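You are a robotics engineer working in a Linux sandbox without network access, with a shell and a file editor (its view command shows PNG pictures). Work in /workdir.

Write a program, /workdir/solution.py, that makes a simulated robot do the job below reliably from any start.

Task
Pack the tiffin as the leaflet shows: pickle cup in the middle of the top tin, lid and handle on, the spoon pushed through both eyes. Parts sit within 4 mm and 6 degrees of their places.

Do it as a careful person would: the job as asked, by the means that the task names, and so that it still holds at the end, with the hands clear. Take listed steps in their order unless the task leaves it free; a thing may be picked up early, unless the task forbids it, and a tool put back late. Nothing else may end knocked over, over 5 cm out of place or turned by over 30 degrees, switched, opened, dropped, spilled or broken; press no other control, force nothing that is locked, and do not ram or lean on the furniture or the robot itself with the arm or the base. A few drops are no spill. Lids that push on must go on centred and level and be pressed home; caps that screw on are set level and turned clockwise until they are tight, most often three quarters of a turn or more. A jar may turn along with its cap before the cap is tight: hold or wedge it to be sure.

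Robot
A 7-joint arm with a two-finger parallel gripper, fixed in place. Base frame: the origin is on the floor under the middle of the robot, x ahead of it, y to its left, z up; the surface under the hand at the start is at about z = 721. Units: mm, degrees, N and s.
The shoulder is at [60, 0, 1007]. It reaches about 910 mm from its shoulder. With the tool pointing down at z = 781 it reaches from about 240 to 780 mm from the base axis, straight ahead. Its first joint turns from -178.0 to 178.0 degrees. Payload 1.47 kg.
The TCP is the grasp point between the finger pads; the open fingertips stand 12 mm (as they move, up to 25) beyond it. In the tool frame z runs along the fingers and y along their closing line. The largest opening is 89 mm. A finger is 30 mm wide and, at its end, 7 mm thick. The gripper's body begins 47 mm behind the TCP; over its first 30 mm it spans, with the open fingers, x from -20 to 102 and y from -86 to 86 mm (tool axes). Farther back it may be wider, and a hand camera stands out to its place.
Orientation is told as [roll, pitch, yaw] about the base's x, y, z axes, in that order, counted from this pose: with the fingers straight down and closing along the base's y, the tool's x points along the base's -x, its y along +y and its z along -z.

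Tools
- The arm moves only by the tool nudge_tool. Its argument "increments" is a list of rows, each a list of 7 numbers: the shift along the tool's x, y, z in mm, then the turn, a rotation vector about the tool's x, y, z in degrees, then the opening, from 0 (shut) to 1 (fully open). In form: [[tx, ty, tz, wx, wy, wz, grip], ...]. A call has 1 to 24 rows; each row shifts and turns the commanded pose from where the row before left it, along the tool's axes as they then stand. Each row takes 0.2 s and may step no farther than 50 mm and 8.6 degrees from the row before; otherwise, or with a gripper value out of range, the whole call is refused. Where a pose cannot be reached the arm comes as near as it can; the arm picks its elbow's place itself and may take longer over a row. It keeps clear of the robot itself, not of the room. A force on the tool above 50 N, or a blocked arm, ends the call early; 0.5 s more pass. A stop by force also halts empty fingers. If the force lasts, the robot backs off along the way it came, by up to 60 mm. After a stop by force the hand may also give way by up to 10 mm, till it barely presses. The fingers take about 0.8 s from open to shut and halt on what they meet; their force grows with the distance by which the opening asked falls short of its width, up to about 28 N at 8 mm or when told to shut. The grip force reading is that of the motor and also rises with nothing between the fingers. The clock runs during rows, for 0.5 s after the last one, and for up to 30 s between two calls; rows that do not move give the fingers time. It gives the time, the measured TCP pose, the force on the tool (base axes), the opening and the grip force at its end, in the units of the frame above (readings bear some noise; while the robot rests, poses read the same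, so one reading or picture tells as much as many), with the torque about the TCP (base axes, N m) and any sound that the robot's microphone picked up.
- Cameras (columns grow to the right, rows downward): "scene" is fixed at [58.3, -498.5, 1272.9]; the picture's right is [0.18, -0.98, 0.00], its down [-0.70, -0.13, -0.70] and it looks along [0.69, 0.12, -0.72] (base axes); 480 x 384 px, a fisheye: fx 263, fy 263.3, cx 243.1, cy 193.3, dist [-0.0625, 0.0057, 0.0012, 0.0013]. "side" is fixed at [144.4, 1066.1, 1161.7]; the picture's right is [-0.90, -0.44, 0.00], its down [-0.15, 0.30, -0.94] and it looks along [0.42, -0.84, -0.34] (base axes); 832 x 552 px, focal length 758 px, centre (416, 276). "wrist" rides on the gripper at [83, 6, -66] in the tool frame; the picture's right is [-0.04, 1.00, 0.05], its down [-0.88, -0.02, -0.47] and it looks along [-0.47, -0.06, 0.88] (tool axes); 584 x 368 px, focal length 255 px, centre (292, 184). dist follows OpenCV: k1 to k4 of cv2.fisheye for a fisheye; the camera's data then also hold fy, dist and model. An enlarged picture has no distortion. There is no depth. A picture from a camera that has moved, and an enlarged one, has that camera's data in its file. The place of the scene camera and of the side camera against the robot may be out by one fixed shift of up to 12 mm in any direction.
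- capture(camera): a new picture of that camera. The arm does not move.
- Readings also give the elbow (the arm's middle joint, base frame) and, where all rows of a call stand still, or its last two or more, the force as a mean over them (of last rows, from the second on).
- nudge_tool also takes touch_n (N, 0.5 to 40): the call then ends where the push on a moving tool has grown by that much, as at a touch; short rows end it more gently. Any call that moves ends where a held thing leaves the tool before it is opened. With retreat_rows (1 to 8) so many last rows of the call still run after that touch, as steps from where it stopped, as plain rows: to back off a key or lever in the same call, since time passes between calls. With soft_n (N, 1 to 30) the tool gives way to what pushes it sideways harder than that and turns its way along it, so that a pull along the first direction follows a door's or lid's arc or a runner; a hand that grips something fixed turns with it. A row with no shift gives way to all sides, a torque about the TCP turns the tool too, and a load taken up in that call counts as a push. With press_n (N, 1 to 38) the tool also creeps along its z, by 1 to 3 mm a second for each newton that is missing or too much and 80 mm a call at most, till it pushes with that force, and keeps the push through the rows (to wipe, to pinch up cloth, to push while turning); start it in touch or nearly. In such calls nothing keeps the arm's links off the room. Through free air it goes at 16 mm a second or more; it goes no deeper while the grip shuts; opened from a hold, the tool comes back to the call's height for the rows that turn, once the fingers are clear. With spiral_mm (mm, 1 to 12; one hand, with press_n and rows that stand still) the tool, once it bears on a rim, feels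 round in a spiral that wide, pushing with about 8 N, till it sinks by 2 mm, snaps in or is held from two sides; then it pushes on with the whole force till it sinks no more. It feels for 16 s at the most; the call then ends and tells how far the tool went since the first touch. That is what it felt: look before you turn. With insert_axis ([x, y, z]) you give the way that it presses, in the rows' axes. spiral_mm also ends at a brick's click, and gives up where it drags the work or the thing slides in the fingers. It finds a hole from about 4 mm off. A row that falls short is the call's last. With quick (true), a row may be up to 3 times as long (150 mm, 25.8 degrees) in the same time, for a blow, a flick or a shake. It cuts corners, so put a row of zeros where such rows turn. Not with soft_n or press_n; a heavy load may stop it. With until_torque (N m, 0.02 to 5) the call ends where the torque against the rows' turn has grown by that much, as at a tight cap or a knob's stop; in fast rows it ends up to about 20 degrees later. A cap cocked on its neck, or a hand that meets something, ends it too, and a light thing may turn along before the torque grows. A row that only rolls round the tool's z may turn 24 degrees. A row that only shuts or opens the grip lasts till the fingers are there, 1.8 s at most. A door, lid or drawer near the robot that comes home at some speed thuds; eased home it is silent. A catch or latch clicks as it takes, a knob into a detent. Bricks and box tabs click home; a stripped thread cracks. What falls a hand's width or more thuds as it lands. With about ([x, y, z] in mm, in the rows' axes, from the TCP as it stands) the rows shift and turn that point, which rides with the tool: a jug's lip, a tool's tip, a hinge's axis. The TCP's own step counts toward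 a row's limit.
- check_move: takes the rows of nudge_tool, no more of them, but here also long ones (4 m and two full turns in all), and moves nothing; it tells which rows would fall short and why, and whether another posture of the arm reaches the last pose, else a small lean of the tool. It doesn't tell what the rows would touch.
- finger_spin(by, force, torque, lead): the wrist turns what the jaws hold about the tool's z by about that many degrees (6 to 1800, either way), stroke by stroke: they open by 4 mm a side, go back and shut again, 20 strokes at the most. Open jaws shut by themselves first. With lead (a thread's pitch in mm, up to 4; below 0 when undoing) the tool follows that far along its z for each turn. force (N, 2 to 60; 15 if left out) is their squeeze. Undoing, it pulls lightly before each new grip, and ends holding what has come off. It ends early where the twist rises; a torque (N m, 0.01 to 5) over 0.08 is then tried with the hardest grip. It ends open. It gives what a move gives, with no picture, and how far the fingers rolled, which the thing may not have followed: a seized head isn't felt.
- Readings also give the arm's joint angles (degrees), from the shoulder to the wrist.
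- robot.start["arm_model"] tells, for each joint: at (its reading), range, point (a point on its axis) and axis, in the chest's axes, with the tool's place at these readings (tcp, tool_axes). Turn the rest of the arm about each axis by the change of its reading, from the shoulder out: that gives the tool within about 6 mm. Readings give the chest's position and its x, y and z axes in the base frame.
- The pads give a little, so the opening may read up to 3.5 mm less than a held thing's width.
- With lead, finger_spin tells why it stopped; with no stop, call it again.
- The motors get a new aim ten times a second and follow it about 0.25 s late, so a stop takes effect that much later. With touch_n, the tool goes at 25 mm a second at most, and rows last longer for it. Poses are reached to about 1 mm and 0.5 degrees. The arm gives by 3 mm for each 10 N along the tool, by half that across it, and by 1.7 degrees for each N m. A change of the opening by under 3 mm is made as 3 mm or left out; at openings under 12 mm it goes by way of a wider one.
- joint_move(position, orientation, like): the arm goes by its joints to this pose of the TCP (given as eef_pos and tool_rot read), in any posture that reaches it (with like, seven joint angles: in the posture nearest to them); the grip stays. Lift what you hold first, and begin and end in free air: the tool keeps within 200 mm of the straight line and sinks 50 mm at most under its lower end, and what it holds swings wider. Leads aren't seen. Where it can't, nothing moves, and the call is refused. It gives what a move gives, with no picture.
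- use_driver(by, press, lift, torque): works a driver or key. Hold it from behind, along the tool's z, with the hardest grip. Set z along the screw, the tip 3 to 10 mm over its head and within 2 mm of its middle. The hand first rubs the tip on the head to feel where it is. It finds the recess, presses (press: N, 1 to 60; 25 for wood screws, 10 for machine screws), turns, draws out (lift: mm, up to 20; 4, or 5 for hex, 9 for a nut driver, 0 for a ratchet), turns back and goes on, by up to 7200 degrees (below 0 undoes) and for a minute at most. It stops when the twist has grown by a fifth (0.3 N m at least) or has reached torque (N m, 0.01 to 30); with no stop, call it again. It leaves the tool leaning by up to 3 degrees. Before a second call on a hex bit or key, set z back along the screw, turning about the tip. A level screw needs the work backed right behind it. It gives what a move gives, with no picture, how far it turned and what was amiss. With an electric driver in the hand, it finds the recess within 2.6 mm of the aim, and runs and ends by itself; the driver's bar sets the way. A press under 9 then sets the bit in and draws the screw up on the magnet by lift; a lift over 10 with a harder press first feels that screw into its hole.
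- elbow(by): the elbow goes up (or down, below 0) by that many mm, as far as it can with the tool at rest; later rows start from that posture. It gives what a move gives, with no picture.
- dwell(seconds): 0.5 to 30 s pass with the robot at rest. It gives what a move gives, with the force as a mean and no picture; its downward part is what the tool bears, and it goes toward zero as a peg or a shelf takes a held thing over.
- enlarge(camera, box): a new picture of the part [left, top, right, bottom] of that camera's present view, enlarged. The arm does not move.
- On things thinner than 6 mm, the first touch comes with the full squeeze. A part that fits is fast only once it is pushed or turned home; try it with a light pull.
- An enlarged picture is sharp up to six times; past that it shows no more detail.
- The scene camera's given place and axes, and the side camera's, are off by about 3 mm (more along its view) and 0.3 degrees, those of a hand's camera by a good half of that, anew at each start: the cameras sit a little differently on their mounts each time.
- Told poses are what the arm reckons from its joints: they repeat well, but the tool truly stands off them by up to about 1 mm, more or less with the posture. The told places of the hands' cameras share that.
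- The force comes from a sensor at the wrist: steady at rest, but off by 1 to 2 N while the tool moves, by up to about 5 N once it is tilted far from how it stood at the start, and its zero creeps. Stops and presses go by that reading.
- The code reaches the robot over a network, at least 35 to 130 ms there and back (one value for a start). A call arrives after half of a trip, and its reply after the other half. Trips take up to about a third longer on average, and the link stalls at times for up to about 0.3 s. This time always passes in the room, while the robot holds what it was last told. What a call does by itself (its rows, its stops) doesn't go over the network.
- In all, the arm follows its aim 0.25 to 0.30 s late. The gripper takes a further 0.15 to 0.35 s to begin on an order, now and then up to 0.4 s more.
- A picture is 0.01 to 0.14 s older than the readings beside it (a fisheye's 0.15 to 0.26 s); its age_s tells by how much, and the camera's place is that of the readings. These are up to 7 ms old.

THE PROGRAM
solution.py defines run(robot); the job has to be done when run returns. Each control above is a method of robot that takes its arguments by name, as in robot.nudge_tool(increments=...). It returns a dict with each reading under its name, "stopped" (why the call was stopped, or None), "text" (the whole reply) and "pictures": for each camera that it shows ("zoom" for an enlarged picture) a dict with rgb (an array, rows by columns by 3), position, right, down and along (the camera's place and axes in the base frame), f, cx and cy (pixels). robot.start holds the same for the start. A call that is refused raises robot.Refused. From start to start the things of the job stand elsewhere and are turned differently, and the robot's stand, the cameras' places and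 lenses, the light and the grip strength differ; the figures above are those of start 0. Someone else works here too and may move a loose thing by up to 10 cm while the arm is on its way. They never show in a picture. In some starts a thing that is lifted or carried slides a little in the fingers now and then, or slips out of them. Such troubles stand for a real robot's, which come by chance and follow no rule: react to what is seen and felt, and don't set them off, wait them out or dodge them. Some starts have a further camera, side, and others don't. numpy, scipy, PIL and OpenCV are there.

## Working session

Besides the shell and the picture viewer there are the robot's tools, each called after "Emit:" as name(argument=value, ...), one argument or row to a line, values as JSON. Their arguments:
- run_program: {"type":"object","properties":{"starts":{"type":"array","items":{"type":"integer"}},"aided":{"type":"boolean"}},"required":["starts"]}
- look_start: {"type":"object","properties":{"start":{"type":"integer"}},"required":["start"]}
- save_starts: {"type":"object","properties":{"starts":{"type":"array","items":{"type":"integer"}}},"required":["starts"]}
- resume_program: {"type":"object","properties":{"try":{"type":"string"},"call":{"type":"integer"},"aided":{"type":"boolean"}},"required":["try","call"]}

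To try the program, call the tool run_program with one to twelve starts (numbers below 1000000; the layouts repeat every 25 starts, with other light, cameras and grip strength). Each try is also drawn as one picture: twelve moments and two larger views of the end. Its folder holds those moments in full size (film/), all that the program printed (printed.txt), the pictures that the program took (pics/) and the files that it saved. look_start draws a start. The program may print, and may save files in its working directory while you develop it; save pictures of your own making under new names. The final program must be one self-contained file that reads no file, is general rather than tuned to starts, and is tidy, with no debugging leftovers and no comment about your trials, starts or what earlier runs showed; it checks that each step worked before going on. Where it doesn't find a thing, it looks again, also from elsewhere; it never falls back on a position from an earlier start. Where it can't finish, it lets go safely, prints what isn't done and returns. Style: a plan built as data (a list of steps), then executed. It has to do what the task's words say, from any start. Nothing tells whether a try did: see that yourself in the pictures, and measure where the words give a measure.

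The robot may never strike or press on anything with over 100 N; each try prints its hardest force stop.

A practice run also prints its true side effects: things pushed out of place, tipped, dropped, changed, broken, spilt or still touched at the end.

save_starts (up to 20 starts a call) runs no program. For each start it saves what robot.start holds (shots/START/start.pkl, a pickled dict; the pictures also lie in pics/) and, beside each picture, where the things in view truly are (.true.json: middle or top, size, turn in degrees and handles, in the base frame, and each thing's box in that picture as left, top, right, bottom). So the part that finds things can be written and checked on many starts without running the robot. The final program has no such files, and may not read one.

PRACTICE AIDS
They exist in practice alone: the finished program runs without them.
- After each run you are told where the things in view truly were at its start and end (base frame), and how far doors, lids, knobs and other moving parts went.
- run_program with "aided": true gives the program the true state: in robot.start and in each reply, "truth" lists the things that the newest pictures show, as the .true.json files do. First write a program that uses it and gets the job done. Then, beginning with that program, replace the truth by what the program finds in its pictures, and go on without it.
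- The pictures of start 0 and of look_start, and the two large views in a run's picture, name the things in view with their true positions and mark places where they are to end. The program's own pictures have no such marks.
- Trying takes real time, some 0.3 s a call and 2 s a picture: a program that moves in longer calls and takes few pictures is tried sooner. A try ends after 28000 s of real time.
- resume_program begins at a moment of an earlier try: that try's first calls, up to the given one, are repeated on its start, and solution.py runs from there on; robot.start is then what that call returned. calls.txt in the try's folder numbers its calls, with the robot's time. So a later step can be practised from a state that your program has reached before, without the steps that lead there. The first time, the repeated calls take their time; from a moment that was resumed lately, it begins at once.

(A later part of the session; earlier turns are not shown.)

```bash
cd /workdir && cat src/a_geo.py src/b_arm.py src/c_shapes.py
```

```text
"""Pack the tiffin: three tins, pickle cup, lid, handle and locking spoon.

Lengths are mm, angles degrees, forces N. Poses are 4 x 4 matrices in the base frame.
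"""
from contextlib import suppress
from dataclasses import dataclass, replace
from functools import lru_cache
from itertools import product

import cv2
import numpy as np
from scipy import ndimage
from scipy.spatial.transform import Rotation

# ---------------------------------------------------------------- geometry

UP = np.array([0.0, 0.0, 1.0])


def shift(x=0.0, y=0.0, z=0.0):
    pose = np.eye(4)
    pose[:3, 3] = x, y, z
    return pose


def turn(x=0.0, y=0.0, z=0.0):
    """The pose that turns by a rotation vector."""
    pose = np.eye(4)
    pose[:3, :3] = cv2.Rodrigues(np.radians([x, y, z]))[0]
    return pose


def inverse(pose):
    return np.linalg.inv(pose)


def carry(pose, points):
    """Points given in a pose's own axes, in the axes of its parent."""
    return np.asarray(points, float) @ pose[:3, :3].T + pose[:3, 3]


def nudged(pose, delta):
    """A pose shifted and turned along its own axes by six numbers."""
    return pose @ shift(*delta[:3]) @ turn(*delta[3:])


def difference(a, b):
    """The six numbers that nudge pose a to pose b."""
    step = inverse(a) @ b
    return np.r_[step[:3, 3], Rotation.from_matrix(step[:3, :3]).as_rotvec(degrees=True)]


def length(vector):
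    return float(np.linalg.norm(vector))


def unit(vectors):
    return vectors / (np.linalg.norm(vectors, axis=-1, keepdims=True) + 1e-9)


def heading(vector):
    return float(np.degrees(np.arctan2(vector[1], vector[0])))


def toward(angle):
    return np.array([np.cos(np.radians(angle)), np.sin(np.radians(angle)), 0.0])


def wrap(angle, period=360.0):
    return (angle + period / 2) % period - period / 2


def tilt_of(pose):
    return float(np.degrees(np.arccos(min(1.0, abs(pose[2, 2])))))


def upright(pose):
    """The level pose with the same place and heading."""
    return shift(*pose[:3, 3]) @ turn(z=heading(pose[:3, 0]))


class Trouble(Exception):
    """A step did not work as it should."""


# ---------------------------------------------------------------- arm

SHOULDER = np.array([60.0, 0.0, 1007.0])
UPPER_ARM, FOREARM = 297.7, 351.2
WRIST_BACK, WRIST_ASIDE = 247.0, 76.0   # the wrist joint, behind the TCP and off the tool's axis
FULL_STRETCH = 644.0                    # from the shoulder to the wrist joint
SENSOR_BACK = 155.0                     # the force sensor, behind the TCP
FULL_OPENING = 88.8
DOWN = turn(y=180)                      # the tool's axes with the fingers straight down


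def wrist_of(pose):
    """The wrist joint, and the direction from it to the tool's axis, with the elbow up."""
    axis = pose[:3, 2]
    behind = pose[:3, 3] - WRIST_BACK * axis
    away = behind - SHOULDER
    outward = unit(away - (away @ axis) * axis)
    return behind - WRIST_ASIDE * outward, outward


def spin_of(pose):
    """The last joint's angle: 0 with the camera on the side away from the robot."""
    outward = wrist_of(pose)[1]
    return -heading(outward @ pose[:3, :3])


def stretch_of(pose):
    return length(wrist_of(pose)[0] - SHOULDER)


def strain(pose):
    """How awkward a pose is for the arm."""
    stretch, spin = stretch_of(pose), abs(spin_of(pose))
    if not 200 < stretch < FULL_STRETCH or spin > 163:
        return np.inf
    return 0.3 * max(0, stretch - 620, 280 - stretch) + 0.01 * spin + 0.1 * max(0, spin - 130) + 0.3 * tilt_of(pose)


def within_reach(pose):
    """The pose, drawn toward the robot as far as is needed to reach it."""
    for _ in range(100):
        if stretch_of(pose) > FULL_STRETCH:
            pose = shift(*-3 * toward(heading(pose[:3, 3] - SHOULDER))) @ pose
    return pose


def forearm_points(pose):
    """Points on the underside and the flanks of the wrist and the forearm."""
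    wrist = wrist_of(pose)[0]
    stretch, back = length(SHOULDER - wrist), unit(SHOULDER - wrist)
    bend = np.arccos(np.clip((stretch ** 2 + FOREARM ** 2 - UPPER_ARM ** 2) / (2 * stretch * FOREARM), -1, 1))
    aside = unit(np.cross(back, UP))
    along = np.cos(bend) * back + np.sin(bend) * np.cross(aside, back)
    spine = np.vstack([np.linspace(carry(pose, -WRIST_BACK * UP), wrist, 8), np.linspace(wrist, wrist + 250 * along, 25)])
    return np.vstack([spine + 52 * (np.sin(angle) * aside - np.cos(angle) * UP) for angle in np.linspace(-1.6, 1.6, 15)])


def to_polar(pose):
    """Bearing, radius, height, spin and lean: moves that are straight in these suit the joints."""
    offset = pose[:3, 3] - SHOULDER
    bearing = heading(offset)
    local = turn(z=-bearing) @ pose
    axis = np.cross(-UP, local[:3, 2])
    lean = unit(axis) * np.degrees(np.arcsin(min(1.0, length(axis))))
    spin = -heading((turn(*-lean) @ local)[:3, 0])
    return np.array([bearing, length(offset[:2]), pose[2, 3], spin, lean[0], lean[1]])


def from_polar(polar):
    bearing, radius, height, spin, lean_x, lean_y = polar
    return (shift(*SHOULDER[:2]) @ turn(z=bearing) @ shift(radius, 0, height)
            @ turn(lean_x, lean_y) @ turn(z=180 - spin) @ DOWN)


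class Arm:
    """Moves to absolute poses, on top of the robot's relative rows."""

    def __init__(self, robot):
        self.robot = robot
        self.note(robot.start)
        self.aim = self.pose
        self.grip = min(1.0, self.opening / FULL_OPENING)

    def note(self, reply):
        self.reply = reply
        self.pose = shift(*reply["eef_pos"])
        self.pose[:3, :3] = Rotation.from_euler("xyz", reply["tool_rot"], degrees=True).as_matrix() @ DOWN[:3, :3]
        self.opening = reply["opening"]

    def follow(self, poses, **options):
        """Go through poses, a row each. False if a touch that was asked for ended the move."""
        for first in range(0, len(poses), 24):
            chain = [self.aim] + poses[first:first + 24]
            rows = [[*difference(a, b).round(4).tolist(), self.grip] for a, b in zip(chain, chain[1:])]
            self.note(self.robot.nudge_tool(increments=rows, **options))
            self.aim = chain[-1]
            stop = self.reply["stopped"] or ("out of reach" if "out of reach" in self.reply["text"] else None)
            if stop:
                self.aim = self.pose
                if "as was asked" in stop:
                    return False
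                raise Trouble(stop)
        return True

    def through(self, goals, step, **options):
        """Move straight from goal to goal, by step mm a row at most."""
        poses = []
        for start, goal in zip([self.aim] + goals, goals):
            delta = difference(start, goal)
            rows = int(max(length(delta[:3]) / step, length(delta[3:]) / 8)) + 1
            poses += [nudged(start, delta * (k + 1) / rows) for k in range(rows)]
        return self.follow(poses + goals[-1:], **options)

    def line(self, goal, step=20.0, **options):
        return self.through([goal], step, **options)

    def way(self, goal, step=35.0):
        """Poses that lead round the robot, easing in and out, without passing the last joint's end."""
        start, end = to_polar(self.aim), to_polar(goal)
        joint = self.reply["joint angles"][6]
        start[3] = joint + wrap(start[3] - joint)
        for rows in range(2, 200):
            shares = np.interp(np.arange(rows + 1) / rows, [0, 0.15, 0.85, 1], [0, 0.09, 0.91, 1])
            poses = [from_polar(start + (end - start) * share) for share in shares]
            deltas = [difference(a, b) for a, b in zip(poses, poses[1:])]
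            if all(length(delta[:3]) < step and length(delta[3:]) < 7.5 for delta in deltas):
                break
        return poses[1:] + [goal]

    def swing(self, goal):
        self.follow(self.way(goal))

    def rest(self, pose=None, fine=False):
        """Stand still, after a small step to pose if one is given; gives the force on the tool.

        With fine it gives the torque on the wrist sensor instead, over the lever of the TCP: that
        tells of any push that bends the hand aside, and the arm's moves do not upset it.
        """
        self.follow([self.aim if pose is None else pose] * 4)
        reply = self.reply
        if fine:
            return np.divide(reply["moment"], SENSOR_BACK / 1000) + np.cross(self.pose[:3, 2], reply["contact_force"])
        return np.array(reply.get("mean force", reply["contact_force"]))

    def feel(self, goal, limit, careful=8.0, stride=1.2, fine=False):
        """Go straight from free air to goal, unless a push of limit N is met: gives that push, else None.

        The force is only exact at rest, so the last careful mm, and what follows any hint of a
        touch, are taken in strides with a rest after each. A stride also makes up for the arm's drift.
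        """
        back = difference(goal, self.aim)
        whole = left = length(back[:3])
        zero, push, strides = self.rest(fine=fine), np.zeros(3), 0
        while left > 0:
            if length(push) < 0.4:
                self.aim = shift(*0.25 * (self.pose - self.aim)[:3, 3]) @ self.aim
            if strides <= 0 and left > careful + stride:
                if not self.line(nudged(goal, back * careful / whole), step=4, touch_n=max(limit, 2.0)):
                    strides = 3 + limit / stride
                left = round(length(difference(goal, self.aim)[:3]), 3)
                continue
            strides, left = strides - 1, max(0.0, left - stride)
            push = self.rest(nudged(goal, back * left / whole), fine) - zero
            log('      stride', left, (self.pose - self.aim)[:3, 3], push)
            if length(push) > limit:
                return push
        return None

    def jaws(self, opening):
        self.grip = float(np.clip(opening / FULL_OPENING, 0, 1))
        self.rest()

    @property
    def wound(self):
        """Whether the upper arm has twisted far out of the plain posture."""
        return abs(self.reply["joint angles"][2]) > 50

    def unwind(self, goal):
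        """Go by the joints into the plain elbow-up posture."""
        angles = Rotation.from_matrix((goal @ DOWN)[:3, :3]).as_euler("xyz", degrees=True)
        like = [to_polar(goal)[0], 0, 0, 90, 0, 90, spin_of(goal)]
        self.note(self.robot.joint_move(position=goal[:3, 3].tolist(), orientation=angles.tolist(),
                                        like=[float(a) for a in like]))
        self.aim = goal if length(difference(self.pose, goal)) < 3 else self.pose


# ---------------------------------------------------------------- shapes
# A solid is a convex body, as rows of planes (normal, offset). Edges are rows of (point, tangent,
# sign, bulge, wall). With sign 1 the side to the tangent's left, as it is seen, is the brighter
# one; with sign 0 either may be. The outline of a rod is seen by bulge to the right of its axis.
# An edge with a wall lies that far down one that faces to the tangent's right (below 0: left).


def box(xs, ys, zs):
    low, high = np.array([sorted(xs), sorted(ys), sorted(zs)]).T
    return np.c_[np.vstack([np.eye(3), -np.eye(3)]), np.r_[high, -low]]


def drum(radius, bottom, top):
    sides = [[*toward(angle), radius] for angle in range(0, 360, 18)]
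    return np.array(sides + [[0, 0, 1, top], [0, 0, -1, -bottom]])


def path(corners, sign=0, gap=2.0):
    edges = []
    for a, b in zip(np.array(corners[:-1], float), np.array(corners[1:], float)):
        count = max(1, round(length(b - a) / gap))
        edges += [[*(a + (b - a) * (k + 0.5) / count), *unit(b - a), sign, 0, 0] for k in range(count)]
    return np.array(edges)


def outline(corners, z, sign=0, gap=2.0):
    return path([(x, y, z) for x, y in corners + corners[:1]], sign, gap)


def oblong(xs, ys, z, sign=0, gap=2.0):
    (x0, x1), (y0, y1) = sorted(xs), sorted(ys)
    return outline([(x0, y0), (x1, y0), (x1, y1), (x0, y1)], z, sign, gap)


def oval(x, along, across, z, sign, angles):
    c, s = np.cos(np.radians(angles)), np.sin(np.radians(angles))
    tangents = unit(np.c_[-along * s, across * c, 0 * c])
    return np.c_[x + along * c, across * s, z + 0 * c, tangents, sign + 0 * c, 0 * c, 0 * c]


def ring(radius, z, sign, wall=0.0):
    edges = oval(0, radius, radius, z, sign, np.arange(0, 360, 4 if radius > 30 else 8))
    edges[:, 8] = wall
    return edges


def rod(axis, radius):
    """Both outlines of a round rod that runs along the given edges."""
    return np.vstack([np.c_[axis[:, :6], side * (axis[:, 6:] + [0, radius, 0])] for side in (1, -1)])


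@dataclass(eq=False)
class Shape:
    edges: np.ndarray
    solids: list
    levels: tuple           # heights over the table at which its flat outline is looked for
    flat: np.ndarray        # the edges of that outline
    period: float = 0.0     # the turn after which it looks the same; 0 if it is round
    proof: float = 0.55     # the share of its edges that must be matched to take it as seen

    @property
    def top(self):
        return max(solid[solid[:, 2].argmax(), 3] for solid in self.solids)


TIN_RADIUS, TIN_WALL, TIN_HEIGHT = 50.0, 3.0, 48.0
POST_X, POST_TOP, EYE_Z = 53.5, 176.0, 164.5     # the frame's two posts stand on its x axis
POST_FACE = POST_X + 1.5
BAR_Z = 50.0                                     # the handle's bar, over its plate
HEAD, BLADE, BLADE_THICKNESS = 57.5, 126.5, 2.5  # the spoon: bowl and shoulder, then the blade


def tin_shape():
    rim = np.vstack([ring(TIN_RADIUS, 47.2, 1), ring(TIN_RADIUS - TIN_WALL, 46.8, -1)])
    paint = [ring(TIN_RADIUS, 44.9, 1, 2.2), ring(TIN_RADIUS - TIN_WALL, 44.8, -1, -2.2)]
    return Shape(np.vstack([rim, *paint]), [drum(TIN_RADIUS - 0.8, 0, 44.7)], (47,), rim)


def cup_shape():
    rim = np.vstack([ring(20, 25.3, 1), ring(17.7, 25.3, -1)])
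    return Shape(rim, [drum(19.7, 0, 25)], (25.3,), rim)


def lid_shape():
    edge = ring(50, 8, 1)
    return Shape(np.vstack([edge, ring(13, 26.5, -1)]), [drum(49, 0, 7.5), drum(12.5, 6, 26)], (8,), edge)


def frame_shape():
    foot = ring(51, 8, 1)
    edges, solids = [foot], [drum(50, 0, 7.5)]
    for side in (-1, 1):
        faces = side * (POST_X - 1.5), side * (POST_X + 1.5)
        for x in faces:
            edges += [path([(x, y, 10), (x, y, 150)], gap=5) for y in (-9, 9)]
            edges.append(path([(x, -9, 150), (x, -9, 170), (x, -4, POST_TOP), (x, 4, POST_TOP),
                               (x, 9, 170), (x, 9, 150)], gap=1.2))
            edges.append(path([(x, -5.3, 161), (x, -5.3, 168), (x, 5.3, 168), (x, 5.3, 161),
                               (x, -5.3, 161)], gap=1.5))
        edges += [path([(x, y, POST_TOP) for x in faces], gap=1) for y in (-4, 4)]
        taper = [[0, y * 0.768, 0.64, 115.7] for y in (-1, 1)]
        solids += [box(faces, (-9, 9), (0, 161)), np.vstack([box(faces, (-9, 9), (168, POST_TOP)), taper]),
                   box(faces, (-9, -5.3), (160, 169)), box(faces, (5.3, 9), (160, 169))]
    return Shape(np.vstack(edges), solids, (8,), foot, 180, 0.45)


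def handle_shape():
    slots = [oblong((side * 50.5, side * 56.5), (-10.3, 10.3), 4, -1, 1.3) for side in (-1, 1)]
    plate = np.vstack([oblong((-62.5, 62.5), (-15, 15), 4, 1)] + slots)
    bar = drum(8, -45, 45)[:, [2, 1, 0, 3]]
    bar[:, 3] += BAR_Z * bar[:, 2]
    return Shape(plate, [box((-62.5, 62.5), (-15, 15), (0, 3.9)), bar], (4,), plate, 180, 0.66)


def toppled_shape():
    """The handle on its side: the plate's upper edge, the upper wires and, toward y, the bar."""
    lie = shift(0, -1.3, 15.5) @ turn(x=-99)
    strip = path([(-62.5, -15, 0), (62.5, -15, 0), (62.5, -15, 4), (-62.5, -15, 4), (-62.5, -15, 0)], 1)
    wires = [rod(path([(x, -10, 6), (x, -10, 26), (x, -3, 42)], 1), 1.7) for x in (-38.5, 38.5)]
    edges = np.vstack([strip, *wires, rod(path([(-42, 0, BAR_Z), (42, 0, BAR_Z)], -1), 7.5)])
    edges[:, :3], edges[:, 3:6] = carry(lie, edges[:, :3]), edges[:, 3:6] @ lie[:3, :3].T
    solids = [box((-62, 62), (1, 4), (0, 29)), box((-44, 44), (43, 53), (0, 12))]
    return Shape(edges, solids, (28,), edges[edges[:, 2] > 15], 360, 0.66)


def spoon_shape():
    """Origin: on the top face, where the blade leaves the shoulder; x runs to the tip."""
    half = [(-22, 7.2), (0, 7.2), (0, 3.4), (BLADE - 7, 3.4), (BLADE, 1.4)]
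    stem = path([(x, -y, 0) for x, y in half] + [(x, y, 0) for x, y in half[::-1]], 1)
    edges = np.vstack([stem, oval(-39.5, 18, 12.5, 0, 1, np.arange(30, 331, 6))])
    solids = [box((0, BLADE), (-3.4, 3.4), (-2.4, -0.1)), box((-HEAD, 0), (-12.5, 12.5), (-5, -0.1))]
    return Shape(edges, solids, (7, 20), edges, 360, 0.76)


TINS = ("green tin", "red tin", "blue tin")
SHAPES = {**dict.fromkeys(TINS, tin_shape()), "lid": lid_shape(), "frame": frame_shape(), "cup": cup_shape(),
          "handle": handle_shape(), "toppled handle": toppled_shape(), "spoon": spoon_shape()}
PARTS = (*TINS, "lid", "frame", "cup", "handle", "spoon")
POSTS = SHAPES["frame"].edges[len(SHAPES["frame"].flat):]
SPOON_HEAD = replace(SHAPES["spoon"], edges=SHAPES["spoon"].edges[SHAPES["spoon"].edges[:, 0] < 1], proof=0.45)


def fingertip(opening):
    """How far the fingertips stand beyond the TCP: the fingers swing on links as they open."""
    return float(np.interp(opening, [0, 15, 30, 45, 60, 75, 89], [24.5, 25.2, 24.9, 23.5, 21.1, 17.3, 12.1]))


def finger_boxes(opening):
    tip, pad, boxes = fingertip(opening), opening / 2, []
    for side in (-1, 1):
        boxes += [((-15, 15), (side * pad, side * (pad + 7)), (tip - 45, tip)),
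                  ((-11, 11), (side * pad, side * (pad + 14)), (tip - 45, tip - 6)),
                  ((-16, 16), (side * pad / 2, side * (pad + 24)), (-47, tip - 42)),
                  ((-8, 8), (side * pad, side * (pad * 0.7 + 56)), (-75, tip - 56))]
    return boxes


BODY_BOXES = [((-30, 34), (-62, 62), (-90, -46)), ((-38, 38), (-60, 60), (-250, -90)),
              ((-56, -30), (-20, 20), (-128, -86)),     # the box on the back
              ((30, 90), (-16, 16), (-138, -88)),       # the camera's bracket
              ((68, 124), (-28, 28), (-112, -64))]      # the camera


@lru_cache(None)
def hand_points(opening):
    """Points that fill the hand, in the tool's axes."""
    return np.array([point for xs, ys, zs in finger_boxes(opening) + BODY_BOXES
                     for point in product(np.linspace(*xs, int(np.ptp(xs) / 8) + 2),
                                          np.linspace(*ys, int(np.ptp(ys) / 8) + 2), np.linspace(*zs, 3))])


def placed(solids, pose):
    normals = [solid[:, :3] @ pose[:3, :3].T for solid in solids]
    return [np.c_[n, solid[:, 3] + n @ pose[:3, 3]] for n, solid in zip(normals, solids)]


def hidden(points, eye, solids):
    """Which points have a solid between them and the eye."""
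    covered = np.zeros(len(points), bool)
    for solid in solids:
        room = solid[:, 3] - 0.05 - points @ solid[:, :3].T
        rate = (eye - points) @ solid[:, :3].T + 1e-9
        enter = np.where(rate < 0, room / rate, 0).max(1)
        leave = np.where(rate > 0, room / rate, 1).min(1)
        covered |= enter < leave
    return covered
```

```bash
cd /workdir && cat src/d_vision.py src/e_world.py
```

```text
# ---------------------------------------------------------------- vision

GLARE = 0.5     # pixels by which the edge of bright steel usually seems to lie farther out


class View:
    """One picture of the wrist camera, with the hand as it stood."""

    def __init__(self, picture, hand, opening, correction):
        self.rgb = picture["rgb"]
        self.told = shift(*picture["position"])
        self.told[:3, :3] = np.c_[picture["right"], picture["down"], picture["along"]]
        self.pose = self.told @ correction
        self.focal = picture["f"]
        self.centre = np.array([picture["cx"], picture["cy"]]) - 0.5
        self.size = np.array(self.rgb.shape[1::-1])
        self.hand = hand
        self.fingers = placed([box(*sides) + [0, 0, 0, 1.5] for sides in finger_boxes(opening) + BODY_BOXES[:1]], hand)
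        self.tones = np.log(cv2.GaussianBlur(self.rgb.astype(np.float32), (0, 0), 0.9) + 40)

    def pixels(self, local):
        return local[..., :2] / np.maximum(local[..., 2:], 1.0) * self.focal + self.centre

    def project(self, points):
        return self.pixels(carry(inverse(self.pose), points))

    def shows(self, points, solids=()):
        pixels = self.project(points)
        seen = ((pixels > 3) & (pixels < self.size - 4)).all(1)
        seen[seen] = ~hidden(points[seen], self.pose[:3, 3], self.fingers + list(solids))
        return seen


def sample(image, pixels):
    return cv2.remap(image, pixels.astype(np.float32), None, cv2.INTER_LINEAR, borderMode=cv2.BORDER_REPLICATE)


class Probe:
    """The steps in colour that one view shows across a shape's edges, up to reach mm from them."""

    def __init__(self, shape, local, view, reach, solids):
        pose, edges = view.pose @ local, shape.edges.copy()
        to_eye = inverse(local)[:3, 3] - edges[:, :3]
        right = np.cross(edges[:, 3:6], to_eye)
        edges[:, :3] += edges[:, 7:8] * unit(right)
        wall_pixels = -edges[:, 8] * right[:, 2] * view.focal / (to_eye ** 2).sum(1)
        edges = edges[(edges[:, 8] == 0) | (wall_pixels > 3)]
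        edges = edges[view.shows(carry(pose, edges[:, :3]), placed(shape.solids, pose) + solids)]
        self.view, self.points, self.signs = view, edges[:, :3], edges[:, 6]
        if not len(edges):
            return
        self.pixels = view.pixels(carry(local, self.points))
        along = unit(view.pixels(carry(local, self.points + 0.1 * edges[:, 3:6])) - self.pixels)
        self.normals = np.c_[along[:, 1], -along[:, 0]]
        self.scale = view.focal / np.median(carry(local, self.points)[:, 2])
        half = int(reach * self.scale) + 4
        offsets = np.arange(-half, half + 1.0)
        grid = self.pixels[:, None] + offsets[:, None] * self.normals[:, None]

        def slope(direction):
            return sum(sample(view.tones, grid + (k * along + direction)[:, None])
                       - sample(view.tones, grid + (k * along - direction)[:, None]) for k in (-1.5, 0, 1.5)) / 3

        across = slope(self.normals)
        strength = np.linalg.norm(across, axis=2)
        darkest = sample(view.tones, grid).argmin(2)[..., None]
        fitting = np.take_along_axis(across, darkest, 2)[..., 0] * self.signs[:, None] >= 0
        fitting &= strength > 2 * np.linalg.norm(slope(along), axis=2)
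        before, here, after = strength[:, :-2], strength[:, 1:-1], strength[:, 2:]
        peak = (here > before) & (here >= after) & fitting[:, 1:-1] & (here > 0.025)
        self.offsets = offsets[1:-1] + peak * 0.5 * (before - after) / np.minimum(before + after - 2 * here, -1e-6)
        self.weights = peak * here ** 2 / (here ** 2 + 0.12 ** 2)

    def moved(self, local):
        """How far each edge point moves across its edge, in pixels, if the shape is at local."""
        return ((self.view.pixels(carry(local, self.points)) - self.pixels) * self.normals).sum(1)

    def hits(self, glare=0.0):
        near = np.abs(self.offsets + glare * self.signs[:, None]) < max(1.0, 0.5 * self.scale)
        return np.minimum(1.0, 4 * (self.weights * near).max(1))


def align(pairs, place, spread, reach, solids=()):
    """Fit edge models to pictures.

    pairs holds (shape, view); place(x, k) is pair k's shape in its camera's axes for the unknowns
    x, which are expected within spread of zero. Gives x and, for each pair, how well each edge
    point that should be seen is matched (0 to 1). One more unknown is kept inside: the pixels by
    which glare widens what is bright.
    """
    spread = np.r_[spread, 0.15]
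    free = np.flatnonzero(spread)
    x = np.zeros(len(spread))

    def probes(within):
        found = {k: Probe(shape, place(x[:-1], k), view, within, list(solids)) for k, (shape, view) in enumerate(pairs)}
        return {k: probe for k, probe in found.items() if len(probe.points)}

    for within in (reach, max(reach / 3, 1.5), 1.2):
        found = probes(within)
        tries = (x + 0.01 * np.eye(len(x)))[free[:-1], :-1]
        slopes = {k: np.stack([probe.moved(place(y, k)) / 0.01 for y in tries] + [-probe.signs], 1)
                  for k, probe in found.items()}
        step = np.zeros(len(free))
        for width in np.geomspace(within / 1.5, within / 4, 10):
            normal, right = np.diag(spread[free] ** -2.0), -x[free] / spread[free] ** 2
            for k, probe in found.items():
                offsets = probe.offsets + (GLARE + x[-1]) * probe.signs[:, None]
                blur = max(width * probe.scale, 0.9)
                pull = probe.weights * np.exp(-0.5 * ((offsets - (slopes[k] @ step)[:, None]) / blur) ** 2)
                total = pull.sum(1) + 1e-9
                weighted = slopes[k].T * (total / (total + 0.2) / (0.7 + 0.15 * probe.scale) ** 2)
                normal += weighted @ slopes[k]
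                right += weighted @ ((pull * offsets).sum(1) / total)
            step = np.linalg.solve(normal, right)
        x[free] += step
    found = probes(1.0)
    return x[:-1], [found[k].hits(GLARE + x[-1]) if k in found else np.zeros(0) for k in range(len(pairs))]


def fit(shape, pose, views, spread, reach, solids, pivot=(0, 0, 0)):
    """The pose near the given one that suits the views best, and the share of its edges that are seen."""
    def moved(x):
        return nudged(pose @ centre, x) @ back

    centre, back = shift(*pivot), inverse(shift(*pivot))
    eyes = [inverse(view.pose) for view in views]
    x, hits = align([(shape, view) for view in views], lambda x, k: eyes[k] @ moved(x), spread, reach, solids)
    hits = np.concatenate(hits)
    return moved(x), float(hits.sum() / max(len(hits), 40))


def edge_field(views, xs, ys, z, signed):
    """Directions of the edges that the views show on a level grid, as a mean of vectors up to 1 long."""
    grid = np.dstack([*np.meshgrid(xs, ys), np.full((len(ys), len(xs)), z)])
    total, count = np.zeros((2, len(ys), len(xs)), np.float32), np.full(grid.shape[:2], 0.2, np.float32)
    for view in views:
        coarse = grid[2::4, 2::4]
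        seen = view.shows(coarse.reshape(-1, 3)).reshape(coarse.shape[:2]).astype(np.uint8)
        if not seen.any():
            continue
        seen = cv2.resize(cv2.erode(seen, None), (len(xs), len(ys)))
        coarseness = (xs[1] - xs[0]) * view.focal / (view.pose[2, 3] - z)
        tones = sample(cv2.GaussianBlur(view.tones, (0, 0), 0.5 * coarseness), view.project(grid))
        tones = tones.min(2) if signed else tones
        dx, dy = (cv2.Sobel(tones, cv2.CV_32F, *order, scale=0.25) for order in ((1, 0), (0, 1)))
        if signed:
            total += seen * np.array([dx, dy]) / np.sqrt(dx ** 2 + dy ** 2 + 0.2 ** 2)
        else:
            doubled = np.array([dx ** 2 - dy ** 2, 2 * dx * dy]).sum(3)
            total += seen * doubled / ((dx ** 2 + dy ** 2).sum(2) + 0.12 ** 2)
        count += seen
    return total / count


def candidates(shape, views, table, middle, span, count):
    """The level poses within span of middle at which a shape's flat outline matches best."""
    cell = 1.5
    xs, ys = (np.arange(m - span, m + span, cell) for m in middle[:2])
    signed = shape.flat[:, 6].any()
    centre = shape.flat[:, :3].mean(0)
    half = int(np.linalg.norm(shape.flat[:, :3] - centre, axis=1).max() / cell) + 4
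    is_round = np.ptp(np.linalg.norm(shape.flat[:, :2], axis=1)) < 5
    found = []
    for level in shape.levels:
        directions = edge_field(views, xs, ys, table + level, signed)
        for angle in [0] if is_round else np.arange(0, shape.period, 3):
            cells = np.rint(carry(turn(z=angle), shape.flat[:, :3] - centre) / cell).astype(int) + half
            tx, ty, _ = carry(turn(z=angle), shape.flat[:, 3:6]).T
            score = 0
            for layer, values in zip(directions, np.array([-ty, tx]) * shape.flat[:, 6] if signed
                                     else (ty ** 2 - tx ** 2, -2 * tx * ty)):
                kernel = np.zeros((2 * half + 1,) * 2, np.float32)
                np.add.at(kernel, (cells[:, 1], cells[:, 0]), values / len(values))
                score = score + cv2.filter2D(layer, -1, cv2.GaussianBlur(kernel, (0, 0), 0.6),
                                             borderType=cv2.BORDER_CONSTANT)
            for _ in range(count if is_round else 2):
                _, best, _, (i, j) = cv2.minMaxLoc(score)
                found.append((best, shift(xs[i], ys[j], table + level) @ turn(z=angle) @ shift(*-centre)))
                cv2.circle(score, (i, j), 8, -1, -1)
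    kept = []
    for score, pose in sorted(found, key=lambda item: -item[0]):
        if len(kept) < count and all(length(difference(other, pose)[[0, 1, 5]]) > 12 for _, other in kept):
            kept.append((score, pose))
    return kept


def stereo(view, others):
    """The points in space on which a view and its near neighbours agree."""
    columns, rows = np.meshgrid(*map(np.arange, view.size))
    rays = np.dstack([(np.dstack([columns, rows]) - view.centre) / view.focal, np.ones(rows.shape)])
    nearness = np.linspace(1 / 2500, 1 / 130, 80)

    def detail(tones):
        return tones - 0.8 * cv2.blur(tones, (15, 15))

    own, costs = detail(view.tones), np.zeros((len(nearness), *rows.shape), np.float16)
    for other in others:
        between, theirs = inverse(other.pose) @ view.pose, detail(other.tones)
        turned = (rays @ between[:3, :3].T).astype(np.float32)
        for cost, near in zip(costs, nearness):
            pixels = other.pixels(turned + np.float32(near * between[:3, 3]))
            cost += cv2.blur(np.minimum(np.abs(sample(theirs, pixels) - own).sum(2), 0.5), (5, 5))
    best = np.clip(costs.argmin(0), 1, len(nearness) - 2)
    before, least, after = (np.float32(costs[best + k, rows, columns]) for k in (-1, 0, 1))
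    for k in range(-3, 4):
        costs[np.clip(best + k, 0, len(nearness) - 1), rows, columns] = np.inf
    smooth = cv2.morphologyEx(best.astype(np.uint8), cv2.MORPH_GRADIENT, np.ones((3, 3))) <= 1
    sure = smooth & (least + 0.02 < 0.8 * costs.min(0)) & (least < np.minimum(before, after))
    level = best[sure] + 0.5 * (before - after)[sure] / (np.maximum(before, after) - least)[sure]
    points = carry(view.pose, rays[sure] / np.interp(level, range(len(nearness)), nearness)[:, None])
    points = points[points[:, 2] > 600]
    for each in [view] + others:
        points = points[each.shows(points)]
    return points


def colour_at(points, normals, views):
    """The middle colour of those points that face the cameras; None if too few do."""
    colours = np.zeros((0, 3))
    for view in views:
        seen = view.shows(points) & ((unit(view.pose[:3, 3] - points) * normals).sum(1) > 0.2)
        columns, rows = np.rint(view.project(points[seen])).astype(int).T
        colours = np.vstack([colours, view.rgb[rows, columns]])
    return np.median(colours, 0) if len(colours) >= 8 else None


def looks_like(name, pose, views):
    """Whether the colours at a pose are those of the named thing."""
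    def band(radius, z, facing=0):
        points = ring(radius, z, 0)[:, :3]
        normals = facing * unit(points * [1, 1, 0]) if facing else points * 0 + UP
        return np.array([carry(pose, points), normals @ pose[:3, :3].T])

    if name in TINS:
        walls = [colour_at(*band(*wall), views) for wall in ((TIN_RADIUS, 32, 1), (TIN_RADIUS - TIN_WALL, 37, -1))]
        channel = ("red", "green", "blue").index(name.split()[0])
        return any(paint[channel] > (1.9, 1.1, 1.1)[channel] * np.delete(paint, channel).max()
                   for paint in walls if paint is not None)
    if name == "cup":
        pickle = colour_at(*band(10, 25), views)
        return pickle is not None and pickle[0] > 1.6 * pickle[1:].max()
    if name == "lid":
        knob, steel = colour_at(*band(7, 27), views), colour_at(*band(42, 9), views)
        if knob is None or steel is None:
            return False
        return knob.sum() < 0.75 * steel.sum() and np.ptp(knob) < 0.48 * knob.max()
    return True


def turned_to_posts(pose, views, solids):
    """The frame's pose, turned about its axis to the places where the views hint at the posts' edges."""
    fence = Shape(np.array([[*(54.2 * toward(angle) + z * UP), *UP, 0, 0, 0]
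                            for angle in range(360) for z in range(25, 170, 12)]), [], (), np.zeros(0))
    total, count = np.zeros(180), np.ones(180)
    for view in views:
        probe = Probe(fence, inverse(view.pose) @ pose, view, 1.0, solids)
        if len(probe.points):
            angles = np.rint(np.degrees(np.arctan2(probe.points[:, 1], probe.points[:, 0]))).astype(int) % 180
            total += np.bincount(angles, probe.hits(), 180)
            count += np.bincount(angles, minlength=180)
    profile = ndimage.gaussian_filter1d(total / count, 1.2, mode="wrap")
    pairs = profile * np.roll(profile, -19)
    peaks = np.argsort(-pairs * (pairs == ndimage.maximum_filter1d(pairs, 9, mode="wrap")))[:4]
    return [pose @ turn(z=peak + 9.5) for peak in peaks]


def sight_tins(views, table):
    """The tin rims that the views from one place show: (its name or None, pose, eye)."""
    sightings = []
    for score, pose in candidates(SHAPES[TINS[0]], views, table, views[0].hand[:3, 3], 560, 3):
        if score > 0.25:
            names = [name for name in TINS if looks_like(name, pose, views)]
            sightings.append((names[0] if names else None, pose, views[0].pose[:3, 3]))
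    return sightings


def cross_sightings(sightings):
    """The poses of the named tins, at the one height at which their lines of sight meet best."""
    sightings = [sighting for sighting in sightings if sighting[0]]
    names = sorted({name for name, _, _ in sightings})
    rows, sides = [], []
    for name, pose, eye in sightings:
        rim = carry(pose, TIN_HEIGHT * UP)
        slope = (eye - rim)[:2] / (eye - rim)[2]
        rows += list(np.c_[np.eye(2, 2 * len(names), 2 * names.index(name)), -slope])
        sides += list(rim[:2] - slope * pose[2, 3])
    answer = np.linalg.lstsq(np.array(rows), np.array(sides), rcond=None)[0]
    return {name: shift(*answer[2 * k:2 * k + 2], answer[-1]) for k, name in enumerate(names)}


def calibrate(stations, poses):
    """How the camera is off its told place, and the poses, from round things seen from many stations.

    The unknowns: the camera's error, the table's, each thing's, and the arm's at each station.
    """
    names = list(poses)
    seen = [(i, j, view) for i, name in enumerate(names) for j, views in enumerate(stations) for view in views
            if view.shows(carry(poses[name], SHAPES[name].flat[:, :3])).mean() > 0.6]

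    def thing(x, i):
        return shift(*x[7 + 2 * i:9 + 2 * i], x[6]) @ poses[names[i]]

    def place(x, k):
        i, j, view = seen[k]
        slack = x[7 + 2 * len(names):].reshape(-1, 6)[j]
        return inverse(nudged(view.pose, x[:6] + slack)) @ thing(x, i)

    spread = [1.5, 1.5, 2, 0.15, 0.15, 0.15, 5] + [5, 5] * len(names) + ([0.2] * 3 + [0.02] * 3) * len(stations)
    x, _ = align([(SHAPES[names[i]], view) for i, _, view in seen], place, spread, 7)
    return nudged(np.eye(4), x[:6]), {name: thing(x, i) for i, name in enumerate(names)}


def refit(name, shape, pose, views, solids, reach=6):
    """A standing or lying thing's pose near the given one, and the share of its edges that are matched."""
    spread = [4, 4, 0, 0, 0, 3 if shape.period else 0]
    if name != "spoon" and tilt_of(pose) > 2:
        spread[2:5] = 2, 2, 2
    elif length((views[0].hand - views[-1].hand)[:3, 3]) > 40:      # two places tell heights, too
        spread[2:5] = (6, 0.5, 6) if name == "spoon" else (0.15, 0, 0)
    for within in (reach, 2.5):
        pose, share = fit(shape, pose, views, spread, within, solids)
    return pose, share


def propped(shape, pose, views):
    """Poses with one side up on something, in which a thing's outline is seen about where it is at pose."""
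    centre, poses = shape.flat[:, :3].mean(0), []
    sight = np.mean([view.pose[:3, 3] for view in views], 0) - carry(pose, centre)
    for angle in range(0, 360, 60):
        askew = pose @ shift(*centre) @ turn(*10 * toward(angle)) @ shift(*-centre)
        rise = pose[2, 3] - carry(askew, shape.flat[:, :3] * [1, 1, 0])[:, 2].min()
        poses.append(shift(*sight * rise / sight[2]) @ askew)
    return poses


def search(name, shape, views, floor, middle, span, solids, fallen=False):
    """The best pose for a thing at the height floor and within span of middle, or None."""
    best, found = 0, None
    options = candidates(shape, views, floor, middle, span, 6)
    for score, level in options:
        guesses = []
        if score > max(0.15, 0.6 * options[0][0]):
            guesses += turned_to_posts(level, views, solids) if name == "frame" else [level]
        if score > 0.12 and fallen and name not in ("frame", "spoon"):
            guesses += propped(shape, level, views)
        for guess in guesses:
            pose, share = refit(name, shape, guess, views, solids)
            needed, merit = (0.75, score + share - 0.05) if tilt_of(guess) > 2 else (shape.proof, score + share)
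            log('    search', name, score, share, pose[:3, 3], tilt_of(pose), looks_like(name, pose, views))
            if share > needed and merit > best and looks_like(name, pose, views):
                best, found = merit, pose
    return found


class Camera:
    """The wrist camera."""

    def __init__(self, robot, arm):
        self.robot, self.arm = robot, arm
        self.correction = np.eye(4)
        self.plain = self.shoot()
        self.mount = inverse(arm.pose) @ self.plain.told

    def shoot(self, middle=None, zoom=1.0):
        if middle is None:
            picture = self.robot.capture(camera="wrist")["pictures"]["wrist"]
        else:
            extent = np.rint(self.plain.size / zoom)
            corner = np.clip(np.rint(middle - extent / 2), 0, self.plain.size - extent)
            part = np.r_[corner, corner + extent].astype(int).tolist()
            picture = self.robot.enlarge(camera="wrist", box=part)["pictures"]["zoom"]
        return View(picture, self.arm.pose, self.arm.opening, self.correction)

    def quarters(self):
        """The whole view, as four enlarged pictures."""
        return [self.shoot(self.plain.size * corner, 1.88) for corner in product((0, 1), repeat=2)]

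    def close_up(self, points, margin=10.0):
        """An enlarged picture of points and so many mm round them."""
        local = carry(inverse(self.arm.pose @ self.mount @ self.correction), points)
        pixels, border = self.plain.pixels(local), margin * self.plain.focal / max(local[:, 2].mean(), 50)
        low, high = np.clip([pixels.min(0) - border, pixels.max(0) + border], 0, self.plain.size)
        return self.shoot((low + high) / 2, np.clip((self.plain.size / (high - low + 1)).min(), 1.05, 6))


# ---------------------------------------------------------------- the table and what is on it

LEAFLET_WIDTH, LEAFLET_HEIGHT = 420.0, 265.0
CELL, MAP_HALF = 2.5, 1100.0
MAP_AXIS = np.arange(-MAP_HALF, MAP_HALF, CELL) + CELL / 2


def cells_of(points):
    return tuple(np.clip((points[..., k] + MAP_HALF) / CELL, 0, len(MAP_AXIS) - 1).astype(int) for k in (0, 1))


def widened(grid, margin):
    return cv2.dilate(grid, cv2.getStructuringElement(cv2.MORPH_ELLIPSE, (2 * round(margin / CELL) + 1,) * 2))


def solid_heights(things):
    """A map of the tops of things, given as (shape, pose); 0 where there is none."""
    heights = np.zeros((len(MAP_AXIS),) * 2, np.float32)
    for shape, pose in things:
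        rows, columns = (slice(max(0, cell - 56), cell + 56) for cell in cells_of(pose[:3, 3]))
        x, y = MAP_AXIS[rows, None, None], MAP_AXIS[None, columns, None]
        for solid in placed(shape.solids, pose):
            tops = (solid[:, 3] + CELL / 2 - x * solid[:, 0] - y * solid[:, 1]) / np.maximum(solid[:, 2], 1e-4)
            heights[rows, columns] = np.maximum(heights[rows, columns], tops[..., solid[:, 2] > -0.01].min(2))
    return heights


def spanned(grid):
    """A map that is 1 on and between the cells that are set."""
    hull = cv2.convexHull(cv2.findNonZero(grid))
    return cv2.fillConvexPoly(np.zeros_like(grid), hull, 1)


def draw_leaflet(heights, points, table):
    """Redraw the largest steep, flat face among the points as the clean plane that it is."""
    rows = np.c_[points[:, :2], np.ones(len(points))]

    def plane_through(chosen):
        return np.linalg.lstsq(rows[chosen], points[chosen, 2], rcond=None)[0]

    def lying_on(plane):
        return (abs(rows @ plane - points[:, 2]) < 12) & (1 < length(plane[:2]) < 3)

    triples = np.random.default_rng(0).integers(max(1, len(points)), size=(min(600, len(points)), 3))
    chosen = max((lying_on(plane_through(triple)) for triple in triples), key=np.sum, default=np.zeros(0))
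    if chosen.sum() < 150:
        return
    plane = plane_through(lying_on(plane_through(chosen)))
    along = unit(np.array([-plane[1], plane[0]]))
    places = np.sort(points[lying_on(plane), :2] @ along)
    ends = max(np.split(places, np.flatnonzero(places[8:] - places[:-8] > 30) + 4), key=len)[[0, -1]]
    x, y = np.meshgrid(MAP_AXIS, MAP_AXIS, indexing="ij")
    rise = plane[0] * x + plane[1] * y + plane[2] - table
    half = max(np.ptp(ends) / 2, LEAFLET_WIDTH - np.ptp(ends) / 2)
    zone = (abs(x * along[0] + y * along[1] - ends.mean()) < half) & (rise > -110) & (rise < 330)
    heights[zone] = ((table + np.minimum(rise, LEAFLET_HEIGHT) + 8) * (rise > 0))[zone]


def clutter_heights(clouds, table, known):
    """A map of the tall things that point clouds show round the known ones, whose steel mirrors false points."""
    levels = table + np.arange(50, 331, 10)
    sides = np.arange(-MAP_HALF, MAP_HALF + 1, 4 * CELL)
    counts = [np.histogramdd(cloud, [sides, sides, levels])[0] for cloud in clouds]
    votes = sum(ndimage.maximum_filter(count, 3) >= 3 for count in counts)
    filled = (sum(counts) >= 4) & (votes >= 2) | (sum(counts) >= 15) & (levels[1:] > table + 200)
    heights = np.kron((filled * levels[1:]).max(2), np.ones((4, 4))).astype(np.float32)
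    points = np.vstack(clouds)[::10]
    draw_leaflet(heights, points[points[:, 2] > levels[0]], table)
    heights[widened(known, 22) > 0] = 0
    patches = ndimage.label(widened(heights, 5))[0]
    outside = (heights > 0) & (widened(spanned(known), 30) == 0)
    return heights * (np.bincount(patches.ravel(), outside.ravel())[patches] * CELL ** 2 > 550)


class Terrain:
    """Judges how well the hand keeps clear of a map of heights."""

    def __init__(self, heights):
        self.layers = [(widened(heights, margin) + margin, weight) for margin, weight in ((3, 30), (10, 4), (25, 0.7))]

    def cost(self, hand, opening):
        effort = strain(hand)
        if effort == np.inf:
            return effort
        points = np.vstack([carry(hand, hand_points(opening)), forearm_points(hand)])
        cells = cells_of(points)
        return effort + sum(weight * np.log1p((points[:, 2] < layer[cells]).sum()) for layer, weight in self.layers)

    def lift(self, points):
        """How far points have to rise to be well clear."""
        return max(0.0, float((self.layers[-1][0][cells_of(points)] - points[:, 2]).max()))


class World:
    """Where things are believed to be."""

    def __init__(self):
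        self.table = 725.0                  # only a first guess, till the survey measures it
        self.poses = {}                     # the frame and all loose things
        self.packed = {}                    # for what is in the frame, its pose in the frame's axes
        self.held, self.hold = None, None   # what is in the hand, and its pose in the tool's axes
        self.clutter = solid_heights([])
        self.area = solid_heights([])       # a stretch that is known to be table

    @property
    def top(self):
        """The uppermost of the wide, round things in the frame."""
        return (["frame"] + [name for name in self.packed if name in (*TINS, "lid")])[-1]

    def in_frame(self, name):
        return length((self.poses[name] - self.poses["frame"])[:2, 3]) < 35

    def shape(self, name):
        """A thing's shape; the frame's takes in what has been packed."""
        frame = SHAPES["frame"]
        if name != "frame" or not self.packed:
            return SHAPES[name]
        rim = SHAPES[self.top].flat + np.pad(self.packed[self.top][:3, 3], (0, 6))
        solids = [solid for other, pose in self.packed.items() for solid in placed(SHAPES[other].solids, pose)]
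        return Shape(np.vstack([rim, POSTS]), frame.solids + solids, (rim[0, 2],), rim, frame.period, frame.proof)

    def solids(self, hand, but):
        """What may hide the named thing."""
        poses = {**self.poses, self.held: hand @ self.hold} if self.held else self.poses
        shape = SHAPES.get if but == "cup" else self.shape      # the tins are open to a look at the cup
        return [solid for name, pose in poses.items() if name != but for solid in placed(shape(name).solids, pose)]

    def route(self, start, end, radius):
        """Three points of a way for a load that is short and leads over bare table as far as it can."""
        risk = 1 + 4 * widened(np.uint8(self.heights() > 0), radius) + 4 * (self.area == 0)

        def cost(corners):
            return sum(length((b - a)[:2]) * risk[cells_of(np.linspace(a, b, 30))].mean()
                       for a, b in zip(corners, corners[1:]))

        bends = [(start + end) / 2 + (x, y, 0) for x, y in product(range(-160, 161, 20), repeat=2)]
        return min((np.array([start, bend, end]) for bend in bends), key=cost)

    def heights(self, but=None, hollow=False):
        """A map of all that stands about; with hollow, of the frame without its tins."""
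        things = [(SHAPES[name] if hollow else self.shape(name), upright(pose))
                  for name, pose in self.poses.items() if name not in (but, self.held)]
        return np.maximum(self.clutter, solid_heights(things))
```

```bash
cd /workdir && cat lg; cat dev/log.py; ./lg runs/049_start237 3 5 | grep -v stride | cut -c1-170 | head -90
```

```text
#!/bin/sh
# usage: lg rundir from to
sed -n "/STEP $2/,/STEP ${3:-zzz}/p" /workdir/runs/$1*/log.txt | grep -v -E "stride|joints|glance|search|travel lift 0|seating|top is|advance None${4:+|$4}" | cut -c1-150 | sed 's/  */ /g'


import pickle, time, traceback
np.set_printoptions(precision=2,suppress=True,linewidth=200)
NAME={'green tin':'green tiffin tin','red tin':'red tiffin tin','blue tin':'blue tiffin tin','lid':'tiffin lid','frame':'tiffin frame','cup':'pickle cup','handle':'tiffin handle','spoon':'locking spoon','toppled handle':'tiffin handle'}
TR={}; ST=dict(calls=0,t=0,n=0); LOG=open('log.txt','w'); FITS=open('fits.pkl','wb')
def log(*a):
    if a[0]=='STEP' and 'P' in ST:
        P=ST['P']; pickle.dump(({k:(v.astype(np.float16) if k in('clutter','area') else v) for k,v in vars(P.world).items() if k not in('clutter','area')},P.camera.correction,P.grip and vars(P.grip)),open(f"state{ST['calls']}.pkl",'wb'))
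    print(f"[{ST['calls']} {ST['t']:.0f}s]",*[round(float(v),2) if isinstance(v,(float,np.floating)) else v for v in a],file=LOG,flush=True)
def true_pose(n):
    t=TR[NAME[n]]
    if n=='spoon': return shift(*t['centre'])@turn(z=t['yaw']+180)@turn(y=-t['tilt'])@shift(-34.5,0,2.6)
    return shift(*t['centre'])@shift(z=-t['size'][2]/2)@turn(z=t['yaw'])
def err(n,p):
    if NAME[n] not in TR: return ''
    q=true_pose(n); return f"err {(p-q)[:3,3].round(1)} {wrap(heading(p[:3,0])-heading(q[:3,0]),SHAPES[n].period or .001):.1f} tilt {TR[NAME[n]]['tilt']}"
def log_world(P):
    ST['P']=P; np.savez_compressed('maps.npz',clutter=P.world.clutter,area=P.world.area)
    for n,p in P.world.poses.items(): log('  found',n,p[:3,3],err(n,p))
    h=P.world.heights()[400:840,280:840]; im=cv2.applyColorMap(((h-P.world.table)/300*255).clip(0,255).astype(np.uint8),cv2.COLORMAP_TURBO); im[h==0]=0; cv2.imwrite('map.png',im[::-1,::-1])
def log_busy(b): cv2.imwrite('busy.png',(b[400:840,280:840][::-1,::-1]*200).clip(0,255).astype(np.uint8))
def log_fit(tag,P,n,pose,share,views,d):
    ims=[]
    for v in views:
        im=v.rgb[...,::-1].copy(); pr=Probe(P.world.shape(n),inverse(v.pose)@pose,v,1.0,P.world.solids(v.hand,n))
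        if len(pr.points):
            for p,h in zip(pr.pixels,pr.hits(GLARE)): cv2.circle(im,tuple(int(x) for x in np.rint(p*16)),18,(0,255,0) if h>.5 else (255,0,255),-1,cv2.LINE_AA,4)
        ims.append(im)
    f=''
    if ims:
        while len(ims)>3 and len(ims)%3: ims.append(ims[0]*0)
        H=max(i.shape[0] for i in ims); W=max(i.shape[1] for i in ims); ims=[cv2.copyMakeBorder(i,0,H-i.shape[0],0,W-i.shape[1],0) for i in ims]
        ST['n']+=1; f=f"f{ST['n']:02d}.jpg"; cv2.imwrite(f,np.vstack([np.hstack(ims[k:k+3]) for k in range(0,len(ims),3)]))
    log(tag,n,share,d,err(n,pose),f)
    if views: pickle.dump(dict(tag=tag.strip(),name=n,pose=pose,share=share,f=f,truth=TR.get(NAME[n]),grip=P.grip and P.grip.point,solids=P.world.solids(views[-1].hand,n),views=[{**{k:x for k,x in vars(v).items() if k not in('rgb','tones')},'jpg':cv2.imencode('.jpg',v.rgb,[1,97,7,0x111111])[1]} for v in views]),FITS); FITS.flush()
class Spy:
    def __init__(s,r): s.r=r; s.start=r.start; s.Refused=r.Refused
    def __getattr__(s,k):
        def call(**kw):
            ST['calls']+=1; r=getattr(s.r,k)(**kw); ST['t']=r.get('time',ST['t']); TR.update({t['name']:t for t in r.get('truth',[])})
            for l in r['text'].split('\n'):
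                if 'sound' in l or 'heard' in l: log('SOUND',l)
            if 'out of reach' in r['text']: log('REACH',r['text'][:600].replace('\n',' | '),r.get('joint angles'))
            return r
        return call
_run=run
def run(robot):
    t0=time.process_time()
    try: _run(Spy(robot))
    except Exception: log('CRASH',traceback.format_exc()); print('CRASH')
    pickle.dump(TR,open('TR.pkl','wb'))
    log('END cpu',time.process_time()-t0,'MB',resource.getrusage(resource.RUSAGE_SELF).ru_maxrss//1024)
import resource
_log_world=log_world
def log_world(P): log('  peak MB',resource.getrusage(resource.RUSAGE_SELF).ru_maxrss//1024); _log_world(P)sed: can't read /workdir/runs/runs/049_start237*/log.txt: No such file or directory
```

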